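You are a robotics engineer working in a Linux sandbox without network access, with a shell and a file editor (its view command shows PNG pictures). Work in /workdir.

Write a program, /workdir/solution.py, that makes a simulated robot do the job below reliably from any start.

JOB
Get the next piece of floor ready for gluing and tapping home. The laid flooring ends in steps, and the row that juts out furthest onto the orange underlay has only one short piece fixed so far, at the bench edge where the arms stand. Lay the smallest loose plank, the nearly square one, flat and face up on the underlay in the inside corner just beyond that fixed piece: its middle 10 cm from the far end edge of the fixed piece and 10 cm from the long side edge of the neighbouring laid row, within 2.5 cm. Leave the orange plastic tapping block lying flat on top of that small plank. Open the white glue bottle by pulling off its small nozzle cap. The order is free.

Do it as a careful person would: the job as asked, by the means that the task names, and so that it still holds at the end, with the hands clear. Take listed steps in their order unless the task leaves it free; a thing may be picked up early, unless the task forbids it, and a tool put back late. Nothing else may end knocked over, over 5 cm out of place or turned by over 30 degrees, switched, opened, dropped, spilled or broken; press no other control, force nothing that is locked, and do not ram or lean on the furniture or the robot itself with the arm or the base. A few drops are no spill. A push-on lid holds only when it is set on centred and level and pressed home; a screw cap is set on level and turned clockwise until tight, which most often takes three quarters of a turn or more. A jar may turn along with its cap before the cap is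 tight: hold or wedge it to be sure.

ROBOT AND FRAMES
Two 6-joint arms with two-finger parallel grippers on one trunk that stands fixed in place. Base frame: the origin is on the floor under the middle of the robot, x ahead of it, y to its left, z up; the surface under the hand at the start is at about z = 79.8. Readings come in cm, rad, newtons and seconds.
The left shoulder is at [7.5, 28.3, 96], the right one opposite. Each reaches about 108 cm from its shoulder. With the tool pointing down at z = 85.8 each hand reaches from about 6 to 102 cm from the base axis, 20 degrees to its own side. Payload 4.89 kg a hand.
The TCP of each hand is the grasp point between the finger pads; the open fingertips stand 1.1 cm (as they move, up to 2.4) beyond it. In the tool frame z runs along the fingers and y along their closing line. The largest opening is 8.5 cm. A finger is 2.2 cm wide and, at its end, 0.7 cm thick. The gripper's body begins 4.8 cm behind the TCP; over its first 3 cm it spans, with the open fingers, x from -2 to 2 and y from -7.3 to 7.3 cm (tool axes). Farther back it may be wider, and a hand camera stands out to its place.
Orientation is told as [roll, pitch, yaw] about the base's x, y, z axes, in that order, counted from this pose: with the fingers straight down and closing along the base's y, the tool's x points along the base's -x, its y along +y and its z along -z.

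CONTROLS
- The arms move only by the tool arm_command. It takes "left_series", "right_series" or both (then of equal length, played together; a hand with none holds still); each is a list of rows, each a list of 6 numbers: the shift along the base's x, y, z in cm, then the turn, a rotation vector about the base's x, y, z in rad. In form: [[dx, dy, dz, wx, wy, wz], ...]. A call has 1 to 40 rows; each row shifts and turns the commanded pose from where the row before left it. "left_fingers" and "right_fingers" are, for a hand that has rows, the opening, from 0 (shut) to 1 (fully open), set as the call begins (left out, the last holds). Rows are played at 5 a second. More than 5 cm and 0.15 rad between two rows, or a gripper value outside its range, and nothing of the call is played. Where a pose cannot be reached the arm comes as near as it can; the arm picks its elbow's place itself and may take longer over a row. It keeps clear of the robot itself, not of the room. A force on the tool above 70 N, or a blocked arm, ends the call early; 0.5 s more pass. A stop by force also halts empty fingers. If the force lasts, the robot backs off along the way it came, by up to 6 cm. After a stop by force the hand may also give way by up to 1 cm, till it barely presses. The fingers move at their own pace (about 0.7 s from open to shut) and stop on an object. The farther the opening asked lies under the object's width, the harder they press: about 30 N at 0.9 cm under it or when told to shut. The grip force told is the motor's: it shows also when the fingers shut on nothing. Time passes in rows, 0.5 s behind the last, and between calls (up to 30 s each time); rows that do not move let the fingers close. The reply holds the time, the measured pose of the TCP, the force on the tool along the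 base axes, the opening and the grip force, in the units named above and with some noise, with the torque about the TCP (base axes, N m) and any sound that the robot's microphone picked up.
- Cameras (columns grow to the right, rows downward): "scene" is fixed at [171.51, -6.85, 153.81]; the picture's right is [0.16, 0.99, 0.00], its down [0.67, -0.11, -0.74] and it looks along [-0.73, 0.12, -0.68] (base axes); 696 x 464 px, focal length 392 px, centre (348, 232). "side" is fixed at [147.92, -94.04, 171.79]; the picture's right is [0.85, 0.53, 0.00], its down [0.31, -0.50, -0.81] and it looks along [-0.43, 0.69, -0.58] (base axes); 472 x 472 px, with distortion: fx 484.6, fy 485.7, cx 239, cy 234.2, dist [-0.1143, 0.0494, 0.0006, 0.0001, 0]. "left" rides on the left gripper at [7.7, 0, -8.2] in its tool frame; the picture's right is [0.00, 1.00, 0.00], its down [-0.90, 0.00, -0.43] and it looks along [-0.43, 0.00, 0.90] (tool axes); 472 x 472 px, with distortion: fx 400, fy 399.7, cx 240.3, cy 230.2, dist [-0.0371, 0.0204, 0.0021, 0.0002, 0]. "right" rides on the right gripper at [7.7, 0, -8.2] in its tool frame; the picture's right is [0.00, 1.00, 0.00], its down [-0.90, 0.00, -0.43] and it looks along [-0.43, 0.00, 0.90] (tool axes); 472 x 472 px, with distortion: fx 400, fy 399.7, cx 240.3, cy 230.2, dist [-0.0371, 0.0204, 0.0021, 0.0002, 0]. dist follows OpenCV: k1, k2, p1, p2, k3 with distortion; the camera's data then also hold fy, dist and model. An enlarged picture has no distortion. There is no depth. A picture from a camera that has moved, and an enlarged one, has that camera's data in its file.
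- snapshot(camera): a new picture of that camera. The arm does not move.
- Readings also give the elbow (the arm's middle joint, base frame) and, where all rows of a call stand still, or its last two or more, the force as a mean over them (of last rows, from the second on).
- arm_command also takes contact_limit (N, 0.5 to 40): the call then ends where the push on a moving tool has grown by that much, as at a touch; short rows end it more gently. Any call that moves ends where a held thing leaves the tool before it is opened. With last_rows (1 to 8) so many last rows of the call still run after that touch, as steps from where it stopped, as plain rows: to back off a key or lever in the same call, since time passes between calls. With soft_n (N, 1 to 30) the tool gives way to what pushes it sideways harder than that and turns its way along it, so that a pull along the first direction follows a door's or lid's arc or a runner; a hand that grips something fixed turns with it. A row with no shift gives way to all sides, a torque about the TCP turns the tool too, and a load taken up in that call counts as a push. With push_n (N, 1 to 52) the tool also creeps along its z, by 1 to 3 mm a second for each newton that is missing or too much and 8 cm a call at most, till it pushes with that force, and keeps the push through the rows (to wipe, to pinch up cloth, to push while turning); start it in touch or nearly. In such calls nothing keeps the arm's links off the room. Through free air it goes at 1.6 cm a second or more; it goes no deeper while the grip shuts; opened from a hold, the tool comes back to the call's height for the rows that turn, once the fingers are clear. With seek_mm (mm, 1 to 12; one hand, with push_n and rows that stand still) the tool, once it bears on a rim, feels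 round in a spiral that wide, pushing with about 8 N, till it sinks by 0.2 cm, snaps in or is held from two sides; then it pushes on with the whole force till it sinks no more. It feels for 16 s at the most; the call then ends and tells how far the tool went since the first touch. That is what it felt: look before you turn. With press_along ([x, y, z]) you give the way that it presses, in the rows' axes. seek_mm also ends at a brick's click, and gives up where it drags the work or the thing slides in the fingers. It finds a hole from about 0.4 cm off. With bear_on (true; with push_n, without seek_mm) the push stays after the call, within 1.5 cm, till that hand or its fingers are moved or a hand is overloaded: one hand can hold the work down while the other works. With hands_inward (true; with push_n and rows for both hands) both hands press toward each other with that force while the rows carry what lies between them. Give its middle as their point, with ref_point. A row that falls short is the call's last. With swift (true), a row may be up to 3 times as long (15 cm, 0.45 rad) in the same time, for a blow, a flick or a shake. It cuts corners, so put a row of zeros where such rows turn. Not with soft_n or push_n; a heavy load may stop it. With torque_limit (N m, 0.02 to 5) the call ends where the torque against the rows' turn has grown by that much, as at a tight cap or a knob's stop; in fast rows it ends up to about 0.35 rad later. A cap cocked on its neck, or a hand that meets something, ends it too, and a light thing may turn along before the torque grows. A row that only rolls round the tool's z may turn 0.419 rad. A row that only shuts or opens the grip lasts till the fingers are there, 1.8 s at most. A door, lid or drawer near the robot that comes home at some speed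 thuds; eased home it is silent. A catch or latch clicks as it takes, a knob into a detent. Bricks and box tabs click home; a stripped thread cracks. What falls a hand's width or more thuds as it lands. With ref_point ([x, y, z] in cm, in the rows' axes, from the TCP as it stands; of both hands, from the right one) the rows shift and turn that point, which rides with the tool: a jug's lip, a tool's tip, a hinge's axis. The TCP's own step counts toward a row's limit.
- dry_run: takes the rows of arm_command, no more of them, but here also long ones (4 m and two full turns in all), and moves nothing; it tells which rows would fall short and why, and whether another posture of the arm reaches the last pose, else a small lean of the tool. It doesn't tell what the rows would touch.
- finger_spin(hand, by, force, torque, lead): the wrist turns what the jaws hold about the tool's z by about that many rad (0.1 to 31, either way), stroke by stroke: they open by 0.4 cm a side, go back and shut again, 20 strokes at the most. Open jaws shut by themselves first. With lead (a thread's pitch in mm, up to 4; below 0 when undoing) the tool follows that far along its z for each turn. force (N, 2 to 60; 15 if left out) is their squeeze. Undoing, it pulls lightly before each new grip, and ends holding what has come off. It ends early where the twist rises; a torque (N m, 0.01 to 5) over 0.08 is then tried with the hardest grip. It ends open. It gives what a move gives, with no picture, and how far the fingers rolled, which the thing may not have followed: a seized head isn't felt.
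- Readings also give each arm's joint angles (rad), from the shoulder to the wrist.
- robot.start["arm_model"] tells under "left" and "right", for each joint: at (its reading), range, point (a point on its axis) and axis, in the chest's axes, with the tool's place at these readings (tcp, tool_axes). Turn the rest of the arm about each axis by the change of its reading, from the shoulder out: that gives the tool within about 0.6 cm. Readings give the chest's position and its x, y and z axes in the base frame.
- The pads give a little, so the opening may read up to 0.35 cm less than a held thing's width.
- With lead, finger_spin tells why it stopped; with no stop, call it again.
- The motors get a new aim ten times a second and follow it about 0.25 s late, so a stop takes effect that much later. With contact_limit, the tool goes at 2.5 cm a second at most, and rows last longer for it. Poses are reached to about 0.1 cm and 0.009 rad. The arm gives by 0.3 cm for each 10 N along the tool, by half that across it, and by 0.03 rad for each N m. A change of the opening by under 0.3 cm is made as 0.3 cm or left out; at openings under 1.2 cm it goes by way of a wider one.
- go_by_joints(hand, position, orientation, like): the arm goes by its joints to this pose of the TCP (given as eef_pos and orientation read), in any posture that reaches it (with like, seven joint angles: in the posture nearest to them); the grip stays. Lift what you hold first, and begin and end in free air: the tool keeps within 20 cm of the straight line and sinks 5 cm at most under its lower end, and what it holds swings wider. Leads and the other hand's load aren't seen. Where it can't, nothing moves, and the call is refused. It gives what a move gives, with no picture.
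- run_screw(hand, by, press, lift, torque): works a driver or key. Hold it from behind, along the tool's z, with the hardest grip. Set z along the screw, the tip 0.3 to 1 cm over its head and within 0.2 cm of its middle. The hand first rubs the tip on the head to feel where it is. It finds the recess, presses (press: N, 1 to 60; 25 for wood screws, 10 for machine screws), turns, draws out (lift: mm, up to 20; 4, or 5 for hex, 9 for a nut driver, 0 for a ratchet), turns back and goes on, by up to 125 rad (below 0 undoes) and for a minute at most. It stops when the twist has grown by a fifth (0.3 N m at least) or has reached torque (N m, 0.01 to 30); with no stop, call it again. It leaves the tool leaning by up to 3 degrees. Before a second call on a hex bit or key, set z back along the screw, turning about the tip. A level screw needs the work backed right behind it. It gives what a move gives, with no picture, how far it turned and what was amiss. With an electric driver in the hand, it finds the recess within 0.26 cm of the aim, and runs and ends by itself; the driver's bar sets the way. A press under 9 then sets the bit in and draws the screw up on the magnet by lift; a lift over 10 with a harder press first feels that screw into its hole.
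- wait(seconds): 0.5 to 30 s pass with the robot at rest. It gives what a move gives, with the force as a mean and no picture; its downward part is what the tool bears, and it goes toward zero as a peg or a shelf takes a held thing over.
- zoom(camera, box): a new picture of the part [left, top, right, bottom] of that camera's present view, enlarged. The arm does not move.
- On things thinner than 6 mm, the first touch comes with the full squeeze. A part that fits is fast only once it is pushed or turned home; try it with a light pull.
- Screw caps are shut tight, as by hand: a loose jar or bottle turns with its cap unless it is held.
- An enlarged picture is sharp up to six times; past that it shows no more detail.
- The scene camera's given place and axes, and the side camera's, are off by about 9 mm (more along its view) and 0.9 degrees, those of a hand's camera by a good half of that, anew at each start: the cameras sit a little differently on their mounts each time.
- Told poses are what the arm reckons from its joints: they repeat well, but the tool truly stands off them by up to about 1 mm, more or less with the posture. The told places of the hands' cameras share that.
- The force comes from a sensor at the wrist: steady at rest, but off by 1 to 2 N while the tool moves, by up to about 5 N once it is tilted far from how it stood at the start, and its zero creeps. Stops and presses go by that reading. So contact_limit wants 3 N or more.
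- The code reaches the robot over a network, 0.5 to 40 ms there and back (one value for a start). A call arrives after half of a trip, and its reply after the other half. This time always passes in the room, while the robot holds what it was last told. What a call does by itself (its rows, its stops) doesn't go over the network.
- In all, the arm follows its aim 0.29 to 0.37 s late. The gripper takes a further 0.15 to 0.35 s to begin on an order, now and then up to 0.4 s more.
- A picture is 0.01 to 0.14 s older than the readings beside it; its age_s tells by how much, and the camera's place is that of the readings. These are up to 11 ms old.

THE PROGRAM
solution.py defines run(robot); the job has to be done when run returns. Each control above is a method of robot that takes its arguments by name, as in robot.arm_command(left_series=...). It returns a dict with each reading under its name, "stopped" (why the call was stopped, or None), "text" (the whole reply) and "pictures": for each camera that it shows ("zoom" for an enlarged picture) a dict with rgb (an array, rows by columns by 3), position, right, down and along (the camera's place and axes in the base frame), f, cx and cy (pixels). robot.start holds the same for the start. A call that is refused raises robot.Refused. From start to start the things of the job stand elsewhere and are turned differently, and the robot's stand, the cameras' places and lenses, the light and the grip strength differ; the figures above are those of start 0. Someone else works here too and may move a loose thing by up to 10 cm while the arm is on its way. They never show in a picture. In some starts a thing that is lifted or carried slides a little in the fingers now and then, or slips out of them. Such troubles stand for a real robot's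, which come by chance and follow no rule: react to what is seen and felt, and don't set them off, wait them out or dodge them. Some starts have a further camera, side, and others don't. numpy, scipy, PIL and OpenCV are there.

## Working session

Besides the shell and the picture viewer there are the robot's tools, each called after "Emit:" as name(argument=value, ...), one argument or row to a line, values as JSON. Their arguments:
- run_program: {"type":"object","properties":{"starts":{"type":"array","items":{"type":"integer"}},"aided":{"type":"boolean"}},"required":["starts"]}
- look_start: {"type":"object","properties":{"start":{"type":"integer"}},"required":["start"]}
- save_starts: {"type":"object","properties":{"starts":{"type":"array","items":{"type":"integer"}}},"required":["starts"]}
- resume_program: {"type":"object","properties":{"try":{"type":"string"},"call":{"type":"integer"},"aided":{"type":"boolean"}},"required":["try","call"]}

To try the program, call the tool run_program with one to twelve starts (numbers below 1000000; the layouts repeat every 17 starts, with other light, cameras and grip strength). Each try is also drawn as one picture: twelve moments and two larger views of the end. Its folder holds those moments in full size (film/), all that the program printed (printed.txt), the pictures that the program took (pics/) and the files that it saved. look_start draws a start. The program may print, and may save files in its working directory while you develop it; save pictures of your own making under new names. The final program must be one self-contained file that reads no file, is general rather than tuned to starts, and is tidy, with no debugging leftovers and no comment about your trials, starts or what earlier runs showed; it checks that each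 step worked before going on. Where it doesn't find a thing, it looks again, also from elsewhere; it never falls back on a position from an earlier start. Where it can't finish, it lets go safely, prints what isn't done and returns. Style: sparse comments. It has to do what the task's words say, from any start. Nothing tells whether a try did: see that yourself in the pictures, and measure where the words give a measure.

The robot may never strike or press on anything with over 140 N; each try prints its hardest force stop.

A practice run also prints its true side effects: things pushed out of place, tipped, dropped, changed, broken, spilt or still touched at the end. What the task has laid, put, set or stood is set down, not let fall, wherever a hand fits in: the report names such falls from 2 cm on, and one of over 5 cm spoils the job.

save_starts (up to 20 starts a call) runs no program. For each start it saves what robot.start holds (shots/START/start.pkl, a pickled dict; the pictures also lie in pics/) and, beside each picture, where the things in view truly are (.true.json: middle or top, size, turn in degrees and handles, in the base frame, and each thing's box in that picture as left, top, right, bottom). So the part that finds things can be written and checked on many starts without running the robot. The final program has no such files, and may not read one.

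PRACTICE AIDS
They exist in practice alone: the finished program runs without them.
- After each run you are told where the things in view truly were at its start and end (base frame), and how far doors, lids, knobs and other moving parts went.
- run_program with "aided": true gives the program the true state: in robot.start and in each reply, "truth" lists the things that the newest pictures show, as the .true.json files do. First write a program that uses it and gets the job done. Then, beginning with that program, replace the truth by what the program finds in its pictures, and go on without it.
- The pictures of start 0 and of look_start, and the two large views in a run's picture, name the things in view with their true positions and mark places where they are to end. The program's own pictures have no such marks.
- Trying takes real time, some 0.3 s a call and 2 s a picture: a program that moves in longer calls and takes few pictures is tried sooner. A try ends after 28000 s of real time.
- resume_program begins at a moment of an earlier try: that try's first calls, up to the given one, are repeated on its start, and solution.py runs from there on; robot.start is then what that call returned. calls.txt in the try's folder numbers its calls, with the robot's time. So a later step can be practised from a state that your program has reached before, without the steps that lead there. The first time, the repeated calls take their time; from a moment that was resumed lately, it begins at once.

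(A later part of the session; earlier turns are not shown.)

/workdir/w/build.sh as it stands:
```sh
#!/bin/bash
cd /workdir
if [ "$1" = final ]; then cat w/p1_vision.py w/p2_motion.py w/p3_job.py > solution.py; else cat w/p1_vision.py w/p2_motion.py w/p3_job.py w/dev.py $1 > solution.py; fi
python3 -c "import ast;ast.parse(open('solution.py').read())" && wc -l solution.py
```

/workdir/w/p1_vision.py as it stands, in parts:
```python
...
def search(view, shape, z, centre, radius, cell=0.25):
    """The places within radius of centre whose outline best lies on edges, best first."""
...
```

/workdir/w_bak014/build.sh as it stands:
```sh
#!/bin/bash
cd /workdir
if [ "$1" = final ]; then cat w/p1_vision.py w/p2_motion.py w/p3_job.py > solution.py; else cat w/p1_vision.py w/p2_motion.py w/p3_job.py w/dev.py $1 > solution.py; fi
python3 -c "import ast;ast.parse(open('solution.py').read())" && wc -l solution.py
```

Emit:
run_program(
  starts=[59,60,62,64,65,66],
  aided=true,
)

```text
start 59: the program ran to its end; ended at 296 s after 160 calls; force stops 0; side effects: none; picture: runs/020_start59/film.png
truly, at the start (base frame, cm): short plank middle [30.3, 11.2, 79.0], turned 180.0 degrees; next row top [89.8, -6.0, 78.3], turned -90.0 degrees; tapping block middle [46.1, -50.3, 81.3], turned 157.0 degrees; floor glue bottle middle [70.0, 12.8, 81.3], turned -73.0 degrees; full plank middle [65.5, 34.2, 82.0], turned -82.0 degrees; full plank middle [65.1, 33.3, 80.5], turned -83.0 degrees; full plank middle [64.7, 32.4, 79.0], turned -84.0 degrees; nozzle cap middle [80.7, 16.1, 81.3], turned -73.0 degrees
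truly, at the end (base frame, cm): short plank middle [54.1, -5.5, 79.0], turned 179.0 degrees; next row top [89.8, -6.0, 78.3], turned -90.0 degrees; tapping block middle [53.9, -5.5, 81.3], turned 89.0 degrees; floor glue bottle middle [70.1, 12.6, 81.3], turned -73.0 degrees; full plank middle [65.5, 34.2, 82.0], turned -82.0 degrees; full plank middle [65.1, 33.3, 80.5], turned -83.0 degrees; full plank middle [64.7, 32.4, 79.0], turned -84.0 degrees
Trying to lay the small plank in the corner: the plank is not held.
Trying to leave the block on the plank: a move was cut short: stopped in row 18 (right hand): the held thing left the tool; the commanded pose is now the measured one.
Done.

start 60: the program ran to its end; ended at 275 s after 142 calls; force stops 0; side effects: none; picture: runs/020_start60/film.png
truly, at the start (base frame, cm): short plank middle [35.3, 21.2, 79.0], turned 180.0 degrees; next row top [94.8, 4.0, 78.3], turned -90.0 degrees; tapping block middle [34.5, -38.3, 81.3], turned 166.0 degrees; floor glue bottle middle [75.0, 22.8, 81.3], turned -73.0 degrees; full plank middle [70.5, 44.2, 82.0], turned -82.0 degrees; full plank middle [70.1, 43.3, 80.5], turned -83.0 degrees; full plank middle [69.7, 42.4, 79.0], turned -84.0 degrees
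truly, at the end (base frame, cm): short plank middle [58.9, 4.5, 79.0], turned 179.0 degrees; next row top [94.8, 4.0, 78.3], turned -90.0 degrees; tapping block middle [59.0, 4.2, 81.3], turned 90.0 degrees; floor glue bottle middle [75.1, 22.7, 81.3], turned -73.0 degrees; full plank middle [70.5, 44.2, 82.0], turned -82.0 degrees; full plank middle [70.1, 43.3, 80.5], turned -83.0 degrees; full plank middle [69.7, 42.4, 79.0], turned -84.0 degrees
Trying to lay the small plank in the corner: the plank is not held.
Done.

start 62: the program ran to its end; ended at 306 s after 159 calls; force stops 0; side effects: none; picture: runs/020_start62/film.png
truly, at the start (base frame, cm): short plank middle [30.3, 21.2, 79.0], turned 180.0 degrees; next row top [89.8, 4.0, 78.3], turned -90.0 degrees; tapping block middle [33.6, -6.5, 81.3], turned 150.0 degrees; floor glue bottle middle [70.0, 22.8, 81.3], turned -73.0 degrees; full plank middle [65.5, 44.2, 82.0], turned -82.0 degrees; full plank middle [65.1, 43.3, 80.5], turned -83.0 degrees; full plank middle [64.7, 42.4, 79.0], turned -84.0 degrees; nozzle cap middle [80.7, 26.1, 81.3], turned -73.0 degrees
truly, at the end (base frame, cm): short plank middle [53.9, 4.6, 79.0], turned 179.0 degrees; next row top [89.8, 4.0, 78.3], turned -90.0 degrees; tapping block middle [53.8, 4.6, 81.3], turned 89.0 degrees; floor glue bottle middle [70.1, 22.7, 81.3], turned -73.0 degrees; full plank middle [65.5, 44.2, 82.0], turned -82.0 degrees; full plank middle [65.1, 43.3, 80.5], turned -83.0 degrees; full plank middle [64.7, 42.4, 79.0], turned -84.0 degrees
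Trying to lay the small plank in the corner: the plank is not held.
Trying to leave the block on the plank: the tapping block is not held.
Done.

start 64: the program ran to its end; ended at 305 s after 161 calls; force stops 0; side effects: none; picture: runs/020_start64/film.png
truly, at the start (base frame, cm): short plank middle [30.3, 16.2, 79.0], turned 180.0 degrees; next row top [89.8, -1.0, 78.3], turned -90.0 degrees; tapping block middle [31.2, -15.3, 81.3], turned 35.0 degrees; floor glue bottle middle [70.0, 17.8, 81.3], turned -73.0 degrees; full plank middle [65.5, 39.2, 82.0], turned -82.0 degrees; full plank middle [65.1, 38.3, 80.5], turned -83.0 degrees; full plank middle [64.7, 37.4, 79.0], turned -84.0 degrees; nozzle cap middle [80.7, 21.1, 81.3], turned -73.0 degrees
truly, at the end (base frame, cm): short plank middle [54.0, -0.4, 79.0], turned 179.0 degrees; next row top [89.8, -1.0, 78.3], turned -90.0 degrees; tapping block middle [53.7, -0.6, 81.3], turned 89.0 degrees; floor glue bottle middle [70.1, 17.7, 81.3], turned -73.0 degrees; full plank middle [65.5, 39.2, 82.0], turned -82.0 degrees; full plank middle [65.1, 38.3, 80.5], turned -83.0 degrees; full plank middle [64.7, 37.4, 79.0], turned -84.0 degrees
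Trying to lay the small plank in the corner: the plank is not held.
Trying to leave the block on the plank: a move was cut short: stopped in row 7 (right hand): the held thing left the tool; the commanded pose is now the measured one.
Done.

start 65: the program ran to its end; ended at 290 s after 158 calls; force stops 0; side effects: none; picture: runs/020_start65/film.png
truly, at the start (base frame, cm): short plank middle [30.3, 11.2, 79.0], turned 180.0 degrees; next row top [89.8, -6.0, 78.3], turned -90.0 degrees; tapping block middle [27.5, -21.0, 81.3], turned 134.0 degrees; floor glue bottle middle [70.0, 12.8, 81.3], turned -73.0 degrees; full plank middle [65.5, 34.2, 82.0], turned -82.0 degrees; full plank middle [65.1, 33.3, 80.5], turned -83.0 degrees; full plank middle [64.7, 32.4, 79.0], turned -84.0 degrees; nozzle cap middle [80.7, 16.1, 81.3], turned -73.0 degrees
truly, at the end (base frame, cm): short plank middle [53.8, -4.6, 79.0], turned -179.0 degrees; next row top [89.8, -6.0, 78.3], turned -90.0 degrees; tapping block middle [53.8, -4.6, 81.3], turned 91.0 degrees; floor glue bottle middle [70.1, 12.7, 81.3], turned -73.0 degrees; full plank middle [65.5, 34.2, 82.0], turned -82.0 degrees; full plank middle [65.1, 33.3, 80.5], turned -83.0 degrees; full plank middle [64.7, 32.4, 79.0], turned -84.0 degrees
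Trying to lay the small plank in the corner: the plank is not held.
Trying to leave the block on the plank: the fingers did not get down beside the block.
Done.

start 66: the program ran to its end; ended at 264 s after 140 calls; force stops 0; side effects: none; picture: runs/020_start66/film.png
truly, at the start (base frame, cm): short plank middle [30.3, 11.2, 79.0], turned 180.0 degrees; next row top [89.8, -6.0, 78.3], turned -90.0 degrees; tapping block middle [28.3, -10.7, 81.3], turned 125.0 degrees; floor glue bottle middle [70.0, 12.8, 81.3], turned -73.0 degrees; full plank middle [65.5, 34.2, 82.0], turned -82.0 degrees; full plank middle [65.1, 33.3, 80.5], turned -83.0 degrees; full plank middle [64.7, 32.4, 79.0], turned -84.0 degrees; cut plank middle [96.0, -12.2, 80.0], turned -102.0 degrees; nozzle cap middle [80.7, 16.1, 81.3], turned -73.0 degrees; claw hammer middle [100.9, 1.2, 79.7], turned 155.0 degrees
truly, at the end (base frame, cm): short plank middle [53.9, -5.6, 79.0], turned 179.0 degrees; next row top [89.8, -6.0, 78.3], turned -90.0 degrees; tapping block middle [53.1, -5.4, 81.3], turned 89.0 degrees; floor glue bottle middle [70.0, 12.8, 81.3], turned -73.0 degrees; full plank middle [65.5, 34.2, 82.0], turned -82.0 degrees; full plank middle [65.1, 33.3, 80.5], turned -83.0 degrees; full plank middle [64.7, 32.4, 79.0], turned -84.0 degrees
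Trying to lay the small plank in the corner: the plank is not held.
Done.
```

```bash
cd /workdir; for k in 59 60 62 64 65 66; do echo "$k $(grep -E 'DROP|TRUTH short|best small' runs/020_start$k/log.txt | grep -B1 -A9 DROP | sed -E 's/ +/ /g; s/TRUTH short plank/T/; s/> best small plank/see/' | tr '\n' ';')"; done
```

```text
59  T [ 39.9 4. 79.9 180. 9. ]; DROP leg 4; see [40.1 3.76 -0.01] 0.92; T [ 40.2 4.1 79.9 180. 9. ]; T [ 40.2 4. 82.2 -180. 9. ]; T [ 44.6 0.6 82.2 -180. 9. ]; T [ 49.1 -3. 82.2 -180. 9. ]; T [ 52.2 -4.1 82.2 -180. 9. ]; T [ 55.4 -5.3 82.2 -180. 9. ]; T [ 55.5 -5.3 80.1 -180. 9. ]; T [ 55.4 -5.3 79. 180. 0. ];
60  T [ 44.9 13.8 79.9 179. 10. ]; DROP leg 4; see [44.95 13.48 -0.02] 0.91; T [ 45.1 13.8 82.2 -180. 10. ]; T [ 48.8 11. 82.2 -180. 9. ]; T [ 52.7 8.1 82.2 -180. 9. ]; T [ 56.4 6.4 82.2 -180. 10. ]; T [ 60.2 4.8 82.2 -180. 9. ]; T [ 60.2 4.8 79.9 180. 8. ]; T [ 60.1 4.7 79. 180. 0. ]; see [59.97 4.59 -0.01] 0.94;
62  T [ 47.2 8.9 80. -180. 8. ]; DROP leg 6; see [47.25 8.66 0.03] 0.9; T [ 47.2 9. 82.3 -178. 6. ]; T [ 48.5 8. 82.4 -179. 7. ]; T [ 51.9 6.4 82.3 -180. 7. ]; T [ 55.2 4.9 82.3 180. 7. ]; T [ 55.2 4.9 79.1 179. 1. ]; see [55.1 4.82 -0.01] 0.91; T [ 54. 4.6 79. 179. 0. ]; see [53.84 4.5 -0.01] 0.95;
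64  T [ 49.1 1.6 79.9 179. 7. ]; DROP leg 6; see [49.16 1.34 -0.01] 0.88; T [ 49.4 1.6 79.9 180. 7. ]; T [ 49.4 1.6 82.1 180. 6. ]; T [ 52.3 0.7 82.1 180. 6. ]; T [ 55.3 -0.3 82.1 179. 6. ]; T [ 55.3 -0.3 79. 179. 0. ]; see [55.02 -0.44 -0.02] 0.94; T [ 54. -0.4 79. 179. 0. ]; see [53.74 -0.57 -0.01] 0.95;
65  T [ 43.1 1.2 80.3 180. 13. ]; DROP leg 5; see [43.08 0.98 -0.01] 0.88; T [ 43.2 1.2 82.5 -180. 13. ]; T [ 46.1 -0.9 82.6 -180. 13. ]; T [ 49.1 -3. 82.6 -179. 13. ]; T [ 52.1 -3.7 82.6 -179. 13. ]; T [ 55. -4.5 82.5 -178. 13. ]; T [ 55. -4.5 79.8 -178. 7. ]; T [ 54.9 -4.5 79. -179. 0. ]; see [54.69 -4.63 0.02] 0.93;
66  T [ 48.3 -1.1 80. 180. 7. ]; DROP leg 6; see [47.97 -0.96 -0.03] 0.83; T [ 48.3 -1.2 82.2 179. 6. ]; T [ 48.2 -2.3 82.2 179. 7. ]; T [ 51.7 -3.9 82.2 179. 7. ]; T [ 55. -5.5 82.2 179. 7. ]; T [ 55.1 -5.5 79.8 179. 6. ]; T [ 55. -5.5 79. 179. 0. ]; see [54.61 -5.47 -0.01] 0.92; T [ 53.9 -5.6 79. 179. 0. ];
```

```bash
cd /workdir; w/build.sh
```

```text
950 solution.py
```

Emit:
run_program(
  starts=[67,68,69,70,71,72,73,74,75,76,77,78],
  aided=true,
)

```text
start 67: the program ran to its end; ended at 268 s after 137 calls; force stops 0; side effects: none; picture: runs/021_start67/film.png
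truly, at the start (base frame, cm): short plank middle [35.3, 11.2, 79.0], turned 180.0 degrees; next row top [94.8, -6.0, 78.3], turned -90.0 degrees; tapping block middle [46.5, -41.3, 81.3], turned 172.0 degrees; floor glue bottle middle [75.0, 12.8, 81.3], turned -73.0 degrees; full plank middle [70.5, 34.2, 82.0], turned -82.0 degrees; full plank middle [70.1, 33.3, 80.5], turned -83.0 degrees; full plank middle [69.7, 32.4, 79.0], turned -84.0 degrees; nozzle cap middle [85.7, 16.1, 81.3], turned -73.0 degrees; cut plank middle [101.0, -12.2, 80.0], turned -102.0 degrees
truly, at the end (base frame, cm): short plank middle [59.0, -5.5, 79.0], turned 179.0 degrees; next row top [94.8, -6.0, 78.3], turned -90.0 degrees; tapping block middle [58.8, -5.7, 81.3], turned 89.0 degrees; floor glue bottle middle [75.1, 12.8, 81.3], turned -73.0 degrees; full plank middle [70.5, 34.2, 82.0], turned -82.0 degrees; full plank middle [70.1, 33.3, 80.5], turned -83.0 degrees; full plank middle [69.7, 32.4, 79.0], turned -84.0 degrees
Trying to leave the block on the plank: the tapping block is not held.
Done.

start 68: the program ran to its end; ended at 223 s after 116 calls; force stops 0; side effects: none; picture: runs/021_start68/film.png
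truly, at the start (base frame, cm): short plank middle [35.3, 21.2, 79.0], turned 180.0 degrees; next row top [94.8, 4.0, 78.3], turned -90.0 degrees; tapping block middle [42.6, -5.3, 81.3], turned -137.0 degrees; floor glue bottle middle [75.0, 22.8, 81.3], turned -73.0 degrees; full plank middle [70.5, 44.2, 82.0], turned -82.0 degrees; full plank middle [70.1, 43.3, 80.5], turned -83.0 degrees; full plank middle [69.7, 42.4, 79.0], turned -84.0 degrees; nozzle cap middle [85.7, 26.1, 81.3], turned -73.0 degrees
truly, at the end (base frame, cm): short plank middle [59.0, 4.6, 79.0], turned 179.0 degrees; next row top [94.8, 4.0, 78.3], turned -90.0 degrees; tapping block middle [58.9, 4.8, 81.3], turned -90.0 degrees; floor glue bottle middle [75.1, 22.8, 81.3], turned -72.0 degrees; full plank middle [70.5, 44.2, 82.0], turned -82.0 degrees; full plank middle [70.1, 43.3, 80.5], turned -83.0 degrees; full plank middle [69.7, 42.4, 79.0], turned -84.0 degrees
Done.

start 69: the program ran to its end; ended at 251 s after 132 calls; force stops 0; side effects: none; picture: runs/021_start69/film.png
truly, at the start (base frame, cm): short plank middle [35.3, 16.3, 79.0], turned 180.0 degrees; next row top [94.8, -1.0, 78.3], turned -90.0 degrees; tapping block middle [45.6, -15.6, 81.3], turned -119.0 degrees; floor glue bottle middle [75.0, 17.8, 81.3], turned -73.0 degrees; full plank middle [70.5, 39.2, 82.0], turned -82.0 degrees; full plank middle [70.1, 38.3, 80.5], turned -83.0 degrees; full plank middle [69.7, 37.4, 79.0], turned -83.0 degrees
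truly, at the end (base frame, cm): short plank middle [59.0, 0.4, 79.0], turned -179.0 degrees; next row top [94.8, -1.0, 78.3], turned -90.0 degrees; tapping block middle [58.5, 0.3, 81.3], turned -88.0 degrees; floor glue bottle middle [75.0, 17.8, 81.3], turned -73.0 degrees; full plank middle [70.5, 39.2, 82.0], turned -82.0 degrees; full plank middle [70.1, 38.3, 80.5], turned -83.0 degrees; full plank middle [69.7, 37.4, 79.0], turned -83.0 degrees
Trying to leave the block on the plank: the fingers did not get down beside the block.
Done.

start 70: the program ran to its end; ended at 255 s after 133 calls; force stops 0; side effects: none; picture: runs/021_start70/film.png
truly, at the start (base frame, cm): short plank middle [30.3, 21.2, 79.0], turned 180.0 degrees; next row top [89.8, 4.0, 78.3], turned -90.0 degrees; tapping block middle [35.1, -0.1, 81.3], turned -178.0 degrees; floor glue bottle middle [70.0, 22.8, 81.3], turned -73.0 degrees; full plank middle [65.5, 44.2, 82.0], turned -82.0 degrees; full plank middle [65.1, 43.3, 80.5], turned -83.0 degrees; full plank middle [64.7, 42.4, 79.0], turned -84.0 degrees; nozzle cap middle [80.7, 26.1, 81.3], turned -73.0 degrees
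truly, at the end (base frame, cm): short plank middle [53.9, 4.7, 79.0], turned 179.0 degrees; next row top [89.8, 4.0, 78.3], turned -90.0 degrees; tapping block middle [53.5, 4.5, 81.3], turned -90.0 degrees; floor glue bottle middle [70.0, 22.8, 81.3], turned -73.0 degrees; full plank middle [65.5, 44.2, 82.0], turned -82.0 degrees; full plank middle [65.1, 43.3, 80.5], turned -83.0 degrees; full plank middle [64.7, 42.4, 79.0], turned -84.0 degrees
Done.

start 71: the program ran to its end; ended at 284 s after 148 calls; force stops 0; side effects: none; picture: runs/021_start71/film.png
truly, at the start (base frame, cm): short plank middle [30.3, 21.3, 79.0], turned 180.0 degrees; next row top [89.8, 4.0, 78.3], turned -90.0 degrees; tapping block middle [33.3, 3.1, 81.3], turned 172.0 degrees; floor glue bottle middle [70.0, 22.8, 81.3], turned -73.0 degrees; full plank middle [65.5, 44.2, 82.0], turned -82.0 degrees; full plank middle [65.1, 43.3, 80.5], turned -83.0 degrees; full plank middle [64.7, 42.4, 79.0], turned -83.0 degrees
truly, at the end (base frame, cm): short plank middle [54.1, 5.4, 79.0], turned -179.0 degrees; next row top [89.8, 4.0, 78.3], turned -90.0 degrees; tapping block middle [53.8, 5.5, 81.3], turned 91.0 degrees; floor glue bottle middle [70.0, 22.8, 81.3], turned -73.0 degrees; full plank middle [65.5, 44.2, 82.0], turned -82.0 degrees; full plank middle [65.1, 43.3, 80.5], turned -83.0 degrees; full plank middle [64.7, 42.4, 79.0], turned -83.0 degrees
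Trying to lay the small plank in the corner: the fingers did not get down beside the block.
Done.

start 72: the program ran to its end; ended at 220 s after 115 calls; force stops 0; side effects: none; picture: runs/021_start72/film.png
truly, at the start (base frame, cm): short plank middle [30.3, 16.3, 79.0], turned 180.0 degrees; next row top [89.8, -1.0, 78.3], turned -90.0 degrees; tapping block middle [31.0, -14.3, 81.3], turned -135.0 degrees; floor glue bottle middle [70.0, 17.8, 81.3], turned -73.0 degrees; full plank middle [65.5, 39.2, 82.0], turned -82.0 degrees; full plank middle [65.1, 38.3, 80.5], turned -83.0 degrees; full plank middle [64.7, 37.4, 79.0], turned -83.0 degrees; nozzle cap middle [80.7, 21.1, 81.3], turned -73.0 degrees
truly, at the end (base frame, cm): short plank middle [54.0, -0.4, 79.0], turned 179.0 degrees; next row top [89.8, -1.0, 78.3], turned -90.0 degrees; tapping block middle [53.7, -0.2, 81.3], turned -91.0 degrees; floor glue bottle middle [70.1, 17.8, 81.3], turned -73.0 degrees; full plank middle [65.5, 39.2, 82.0], turned -82.0 degrees; full plank middle [65.1, 38.3, 80.5], turned -83.0 degrees; full plank middle [64.7, 37.4, 79.0], turned -83.0 degrees
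Done.

start 73: the program ran to its end; ended at 230 s after 116 calls; force stops 0; side effects: none; picture: runs/021_start73/film.png
truly, at the start (base frame, cm): short plank middle [30.3, 16.2, 79.0], turned 180.0 degrees; next row top [89.8, -1.0, 78.3], turned -90.0 degrees; tapping block middle [44.3, -40.9, 81.3], turned 3.0 degrees; floor glue bottle middle [70.0, 17.8, 81.3], turned -73.0 degrees; full plank middle [65.5, 39.2, 82.0], turned -82.0 degrees; full plank middle [65.1, 38.3, 80.5], turned -83.0 degrees; full plank middle [64.7, 37.4, 79.0], turned -84.0 degrees; nozzle cap middle [80.7, 21.1, 81.3], turned -73.0 degrees
truly, at the end (base frame, cm): short plank middle [53.9, -0.3, 79.0], turned 179.0 degrees; next row top [89.8, -1.0, 78.3], turned -90.0 degrees; tapping block middle [53.8, -0.4, 81.3], turned 89.0 degrees; floor glue bottle middle [70.0, 17.8, 81.3], turned -73.0 degrees; full plank middle [65.5, 39.2, 82.0], turned -82.0 degrees; full plank middle [65.1, 38.3, 80.5], turned -83.0 degrees; full plank middle [64.7, 37.4, 79.0], turned -84.0 degrees
Done.

start 74: the program ran to its end; ended at 230 s after 115 calls; force stops 0; side effects: none; picture: runs/021_start74/film.png
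truly, at the start (base frame, cm): short plank middle [30.3, 21.3, 79.0], turned 180.0 degrees; next row top [89.8, 4.0, 78.3], turned -90.0 degrees; tapping block middle [35.9, -27.3, 81.3], turned -38.0 degrees; floor glue bottle middle [70.0, 22.8, 81.3], turned -73.0 degrees; full plank middle [65.5, 44.2, 82.0], turned -82.0 degrees; full plank middle [65.1, 43.3, 80.5], turned -83.0 degrees; full plank middle [64.7, 42.4, 79.0], turned -83.0 degrees; nozzle cap middle [80.7, 26.1, 81.3], turned -73.0 degrees
truly, at the end (base frame, cm): short plank middle [53.9, 4.7, 79.0], turned 179.0 degrees; next row top [89.8, 4.0, 78.3], turned -90.0 degrees; tapping block middle [53.7, 4.8, 81.3], turned -91.0 degrees; floor glue bottle middle [70.0, 22.8, 81.3], turned -73.0 degrees; full plank middle [65.5, 44.2, 82.0], turned -82.0 degrees; full plank middle [65.1, 43.3, 80.5], turned -83.0 degrees; full plank middle [64.7, 42.4, 79.0], turned -83.0 degrees
Done.

start 75: the program ran to its end; ended at 250 s after 131 calls; force stops 0; side effects: none; picture: runs/021_start75/film.png
truly, at the start (base frame, cm): short plank middle [30.3, 21.2, 79.0], turned 180.0 degrees; next row top [89.8, 4.0, 78.3], turned -90.0 degrees; tapping block middle [27.6, -16.8, 81.3], turned -148.0 degrees; floor glue bottle middle [70.0, 22.8, 81.3], turned -73.0 degrees; full plank middle [65.5, 44.2, 82.0], turned -82.0 degrees; full plank middle [65.1, 43.3, 80.5], turned -83.0 degrees; full plank middle [64.7, 42.4, 79.0], turned -84.0 degrees; nozzle cap middle [80.7, 26.1, 81.3], turned -73.0 degrees
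truly, at the end (base frame, cm): short plank middle [53.9, 4.6, 79.0], turned 179.0 degrees; next row top [89.8, 4.0, 78.3], turned -90.0 degrees; tapping block middle [53.5, 4.9, 81.3], turned -90.0 degrees; floor glue bottle middle [70.1, 22.8, 81.3], turned -73.0 degrees; full plank middle [65.5, 44.2, 82.0], turned -82.0 degrees; full plank middle [65.1, 43.3, 80.5], turned -83.0 degrees; full plank middle [64.7, 42.4, 79.0], turned -84.0 degrees
Trying to leave the block on the plank: the fingers did not get down beside the block.
Done.

start 76: the program ran to its end; ended at 229 s after 116 calls; force stops 0; side effects: none; picture: runs/021_start76/film.png
truly, at the start (base frame, cm): short plank middle [30.3, 11.2, 79.0], turned 180.0 degrees; next row top [89.8, -6.0, 78.3], turned -90.0 degrees; tapping block middle [46.1, -50.3, 81.3], turned 157.0 degrees; floor glue bottle middle [70.0, 12.8, 81.3], turned -73.0 degrees; full plank middle [65.5, 34.2, 82.0], turned -82.0 degrees; full plank middle [65.1, 33.3, 80.5], turned -83.0 degrees; full plank middle [64.7, 32.4, 79.0], turned -84.0 degrees; nozzle cap middle [80.7, 16.1, 81.3], turned -73.0 degrees; claw hammer middle [100.9, 1.2, 79.7], turned 155.0 degrees
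truly, at the end (base frame, cm): short plank middle [53.8, -4.7, 79.0], turned -179.0 degrees; next row top [89.8, -6.0, 78.3], turned -90.0 degrees; tapping block middle [53.8, -4.8, 81.3], turned 91.0 degrees; floor glue bottle middle [70.1, 12.8, 81.3], turned -73.0 degrees; full plank middle [65.5, 34.2, 82.0], turned -82.0 degrees; full plank middle [65.1, 33.3, 80.5], turned -83.0 degrees; full plank middle [64.7, 32.4, 79.0], turned -84.0 degrees
Done.

start 77: the program ran to its end; ended at 229 s after 117 calls; force stops 0; side effects: none; picture: runs/021_start77/film.png
truly, at the start (base frame, cm): short plank middle [35.3, 21.2, 79.0], turned 180.0 degrees; next row top [94.8, 4.0, 78.3], turned -90.0 degrees; tapping block middle [34.5, -38.3, 81.3], turned 166.0 degrees; floor glue bottle middle [75.0, 22.8, 81.3], turned -73.0 degrees; full plank middle [70.5, 44.2, 82.0], turned -82.0 degrees; full plank middle [70.1, 43.3, 80.5], turned -83.0 degrees; full plank middle [69.7, 42.4, 79.0], turned -84.0 degrees; nozzle cap middle [85.7, 26.1, 81.3], turned -73.0 degrees
truly, at the end (base frame, cm): short plank middle [58.9, 5.3, 79.0], turned -180.0 degrees; next row top [94.8, 4.0, 78.3], turned -90.0 degrees; tapping block middle [58.5, 5.2, 81.3], turned 90.0 degrees; floor glue bottle middle [75.1, 22.8, 81.3], turned -73.0 degrees; full plank middle [70.5, 44.2, 82.0], turned -82.0 degrees; full plank middle [70.1, 43.3, 80.5], turned -83.0 degrees; full plank middle [69.7, 42.4, 79.0], turned -84.0 degrees
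Done.

start 78: the program ran to its end; ended at 227 s after 117 calls; force stops 0; side effects: none; picture: runs/021_start78/film.png
truly, at the start (base frame, cm): short plank middle [35.3, 16.3, 79.0], turned 180.0 degrees; next row top [94.8, -1.0, 78.3], turned -90.0 degrees; tapping block middle [49.6, -21.5, 81.3], turned 111.0 degrees; floor glue bottle middle [75.0, 17.8, 81.3], turned -73.0 degrees; full plank middle [70.5, 39.2, 82.0], turned -82.0 degrees; full plank middle [70.1, 38.3, 80.5], turned -83.0 degrees; full plank middle [69.7, 37.4, 79.0], turned -83.0 degrees; nozzle cap middle [85.7, 21.1, 81.3], turned -73.0 degrees
truly, at the end (base frame, cm): short plank middle [59.0, -0.4, 79.0], turned 179.0 degrees; next row top [94.8, -1.0, 78.3], turned -90.0 degrees; tapping block middle [58.7, -0.5, 81.3], turned 90.0 degrees; floor glue bottle middle [75.0, 17.8, 81.3], turned -73.0 degrees; full plank middle [70.5, 39.2, 82.0], turned -82.0 degrees; full plank middle [70.1, 38.3, 80.5], turned -83.0 degrees; full plank middle [69.7, 37.4, 79.0], turned -83.0 degrees
Done.
```

```bash
cd /workdir; cat > w/margins.py <<'E'
import re,glob,sys,numpy as np
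np.set_printoptions(precision=2,suppress=True,linewidth=180)
G={'block':[],'bottle':[],'cap':[]}; SQ=[]; SP=[]; loc={}; moved=[]; neck=[]; CP=[]; ends=[]
for d in sorted(sum([glob.glob(f'/workdir/runs/{p}_start*') for p in sys.argv[1:]],[])):
    L=open(d+'/log.txt').read().split('\n'); looks=0; prevb=None
    for i,l in enumerate(L):
        m=re.search(r"\{'(left|right)_fingers': (0\.0|0\.62\d*)\}.* o([\d.]+)/([\d.]+)",l)
        if m and float(m[3])>.5: G['cap' if m[1]=='left' else 'block' if m[2]=='0.0' else 'bottle'].append((float(m[3]),float(m[4])))
        v=[np.array([float(x) for x in q.split()]) for q in re.findall(r'\[([-\d. ]+)\]',l)] if re.match(r'\d+ t ',l) else []
        if len(v)==6 and 81<v[0][2]<84.6 and 80<v[3][2]<84.6 and v[2][0]>6 and 'contact' not in l:
            SQ.append(min(v[2][0],-v[5][0])); SP.append(np.linalg.norm(v[0]-v[3]))
        if 'neck fit' in l: neck.append(float(l.split()[-1]))
        if ' snapshot ' in l: looks+=1
        if '> locate' in l:
            n=l.split('locate')[1].split('[')[0].strip(); loc.setdefault(n,[]).append((looks,float(L[i-1].split()[-1]),d[-11:])); looks=0
        if '> mount' in l: looks=0
        if 'TRUTH tapping' in l:
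            b=np.array([float(x) for x in re.search(r'\[(.*?)\]',l)[1].split()])
            if prevb is not None and abs(b[2]-81.3)<.2 and abs(prevb[2]-81.3)<.2 and np.linalg.norm(b[:2]-prevb[:2])>2: moved.append((prevb[:2],b[:4]))
            prevb=b
for k,v in G.items(): print(k,len(v),np.min(v,0),np.max(v,0))
print('squeeze',np.quantile(SQ,[0,.05,.5,1]),'span',min(SP),max(SP),'neck',min(neck))
for n,v in loc.items(): print(n,len(v),'looks',np.bincount([x[0] for x in v]),'score',np.quantile([x[1] for x in v],[0,.05,.5]),[x[2] for x in v if x[0]>2])
print(*[f'{a}->{b}' for a,b in moved],sep='; ')
E
python3 w/margins.py 016 020 021; python3 w/margins.py 013 014 015 017| tail -1
```

```text
block 55 [ 5.98 19.7 ] [ 6.27 40.9 ]
bottle 26 [ 5.98 15.5 ] [ 6.02 40.5 ]
cap 26 [ 1.55 19.3 ] [ 1.61 41.4 ]
squeeze [16.8  17.8  19.35 21.9 ] span 17.50657305128562 18.114400348893696 neck 0.99
left inside corner 26 looks [ 0 26] score [0.86 0.88 0.98] []
left small plank 175 looks [  0 149  26] score [0.76 0.84 0.91] []
right tapping block 116 looks [  0 105  10   1] score [0.84 0.97 1.  ] ['020_start65']
left glue bottle 52 looks [ 0 52] score [0.97 0.98 1.  ] []
[ 27.5 -21. ]->[ 33.4 -19.5  81.3 131. ]; [ 48.4 -15.7]->[ 44.8 -21.6  81.3  94. ]; [ 37.  -23.2]->[ 40.6 -16.6  81.3 -87. ]; [33.6 -6.5]->[ 34.5   1.5  81.3 148. ]; [ 27.5 -21. ]->[ 28.7 -12.5  81.3 136. ]; [ 46.5 -41.3]->[ 54.9 -43.8  81.3 168. ]; [ 45.6 -15.6]->[  42.7  -21.1   81.3 -118. ]; [33.3  3.1]->[ 27.2   0.8  81.3 174. ]; [ 27.6 -16.8]->[  25.9  -25.    81.3 -141. ]
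[42.6 -5.3]->[  39.9    0.6   81.3 -139. ]; [33.3  3.1]->[ 25.7   3.3  81.3 173. ]; [ 46.1 -50.3]->[ 40.5 -50.7  81.3 148. ]; [ 27.5 -21. ]->[ 31.2 -16.8  81.3 135. ]
```

```bash
cd /workdir; w/build.sh final; python3 -m pyflakes solution.py 2>&1 | head; awk 'length>120{print FILENAME": "FNR": "length}' solution.py; python3 - <<'E'
import re,ast
s=open('solution.py').read(); t=ast.parse(s)
names=set()
for n in ast.walk(t):
    if isinstance(n,(ast.FunctionDef,ast.ClassDef)): names.add(n.name)
for n in t.body:
    if isinstance(n,ast.Assign):
        for x in ast.walk(n.targets[0]):
            if isinstance(x,ast.Name): names.add(x.id)
print('unused:',[n for n in names if len(re.findall(r'\b'+n+r'\b',s))<2])
print(re.findall(r'open\(|truth|pickle|import \w+',s))
E
sed -n '/^# -* the job/,/def pinch_plank/p' solution.py; sed -n '/def work_through/,$p' solution.py
```

```text
887 solution.py
python3.13: No module named pyflakes
unused: ['run']
['import Counter', 'import cv2', 'import numpy', 'import least_squares', 'import Rotation']
# ---------------------------------------------------------------- the job

GOAL, BLOCK_ASIDE = (10.0, 10.0), (-6.0, -18.0)  # from the inside corner
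PINCH_OPENING, PINCH_FORCE, PINCH_SPAN = 5.9, 20.0, 17.6
# For each hand: where along the plank it meets the end, its pitch, and its TCP's height over its lowest point.
PINCH = {'left': (9.3, 0.245, 2.12), 'right': (-8.95, -0.035, 1.92)}
FINGER_ROOM = 1.5
LOW_LIFT, HIGH_LIFT, BLOCK_LIFT = 2.3, 7.0, 3.2
# Half sizes of the plank with its tongue, and of the fingers at its ends.
PLANK_AREA = [(7.75, 6.5)]
PINCHED_AREA = PLANK_AREA + [(11.0, 4.5)]
# Ways to hold the bottle (along it, roll, pitch) and the cap (pitch); the later ones reach farther.
BOTTLE_HOLDS = [(-5.0, 0.0, -0.17), (-7.0, 0.15, -0.3), (-8.5, 0.28, -0.42)]
CAP_PITCHES = (0.21, 0.0, -0.2)
CAP_WIDTH, CAP_PULL, CAP_LOOK_Z = 1.6, 4.5, 89.0
# The openings at which a thing counts as held; a block that lies tilted is wider.
GRIP_WIDTHS = {BLOCK.name: (5.5, 7.0), BOTTLE.name: (5.6, 6.6), 'cap': (1.1, 2.1)}
TRIES = 10

Step = namedtuple('Step', 'name is_done do')


def outline_points(length, width, place):
    return placed(subdivide(sides(rectangle(length, width)), 0.7)[0][:, 0], place)


def clearance(route, area, obstacles):
    """The least gap between the obstacles' points and an area that is moved along a route of places."""
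    places = np.concatenate([np.linspace(start, end, 16) for start, end in zip(route, route[1:])])
    return min((abs(relative(obstacles, place))[:, None] - area).max(axis=2).min() for place in places)


def plan_route(start, goal, obstacles):
    """The pinched plank's best route over one waypoint, and its clearance."""
    routes = [np.array([start, start + (goal - start) * (u, v, 0.5), goal])
              for u in np.linspace(0, 1, 13) for v in np.linspace(0, 1, 9)]

    def merit(route):
        length = sum(map(distance_between, route, route[1:]))
        return min(clearance(route, PINCHED_AREA, obstacles), 2.5) - 0.02 * length

    best = max(routes, key=merit)
    return best, clearance(best, PINCHED_AREA, obstacles)


class Job:
    def __init__(self, robot):
        self.arms = Arms(robot)
        self.eyes = Eyes(self.arms)
        self.corner = self.plank = None
        self.cap_pulled = False

    def from_corner(self, point):
        if self.corner is None:
            self.corner = self.eyes.locate('left', STEP)
        return np.r_[placed(point, self.corner)[:2], self.corner[2]]

    def check_grip(self, hand, name):
        least, most = GRIP_WIDTHS[name]
        if not (least < self.arms.opening(hand) < most and self.arms.grips(hand)):
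            raise Trouble(f'the {name} is not held')

    # The plank is wider than a hand opens. Pinched end to end between both hands, it is lifted
    # over the fixed piece; once it is past that, fingertips on its face slide it into place.

    def find_plank(self):
        goal = self.from_corner(GOAL)
        place = self.eyes.locate('left', PLANK)
        place[2] = goal[2] + wrap(place[2] - goal[2], np.pi)
        self.plank = place
        return place

    def plank_is_laid(self):
        place, goal = self.find_plank(), self.from_corner(GOAL)
        return distance_between(place, goal) < 1.5 and abs(place[2] - goal[2]) < 0.12

    def lay_plank(self):
        if relative(self.plank, self.corner)[0] < PLANK_SIZE[0] / 2 - 0.3:
            self.carry_plank(*self.clear_route())
            self.find_plank()
        self.slide_plank()

    def block_points(self):
        return outline_points(*BLOCK_SIZE[:2], self.eyes.last_seen('right', BLOCK))

    def move_block_aside(self):
        self.eyes.locate('right', BLOCK)
        self.move_block(self.from_corner(BLOCK_ASIDE))
        self.find_plank()

    def clear_route(self):
        """The route and the lift for the plank; the block is moved if it is in the way."""
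        goal = self.from_corner(np.add(GOAL, (FINGER_ROOM, 0)))
        bottle = outline_points(BOTTLE_LENGTH, 2 * BOTTLE_RADIUS, self.eyes.last_seen('left', BOTTLE))
        route, gap = plan_route(self.eyes.places[PLANK.name], goal, np.r_[bottle, self.block_points()])
        if gap < 1.2 and clearance(route, PINCHED_AREA, self.block_points()) < 2.5:
            self.move_block_aside()
            route, gap = plan_route(self.eyes.places[PLANK.name], goal, bottle)
        return route, LOW_LIFT if gap > 0.5 else HIGH_LIFT

    def pinch_plank(self, place):
    def work_through(self, steps, confirmed):
        """Works till looks confirm every step; any work may undo a step, so all are then checked anew."""
        tries = Counter()
        while pending := [step for step in steps if step not in confirmed and tries[step] <= TRIES]:
            step = pending[0]
            try:
                if step.is_done():
                    confirmed.add(step)
                    continue
                if tries[step] < TRIES:
                    confirmed.clear()
                    step.do()
            except Trouble as trouble:
                print(f'Trying to {step.name}: {trouble}.')
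            tries[step] += 1
            self.arms.let_go()


def run(robot):
    job = Job(robot)
    steps = [Step('lay the small plank in the corner', job.plank_is_laid, job.lay_plank),
             Step('leave the block on the plank', job.block_is_on_plank, job.put_block_on_plank),
             Step('pull the cap off the glue bottle', job.cap_is_off, job.pull_cap)]
    confirmed = set()
    try:
        job.arms.let_go()
        job.eyes.survey([PLANK, BLOCK, BOTTLE, STEP])
        job.work_through(steps, confirmed)
        job.arms.park('right')
        job.arms.park('left')
    except Trouble as trouble:
        print(f'Stopping: {trouble}.')
        job.arms.let_go()
    missing = [step.name for step in steps if step not in confirmed]
    print('Not done: ' + '; '.join(missing) + '.' if missing else 'Done.')
```

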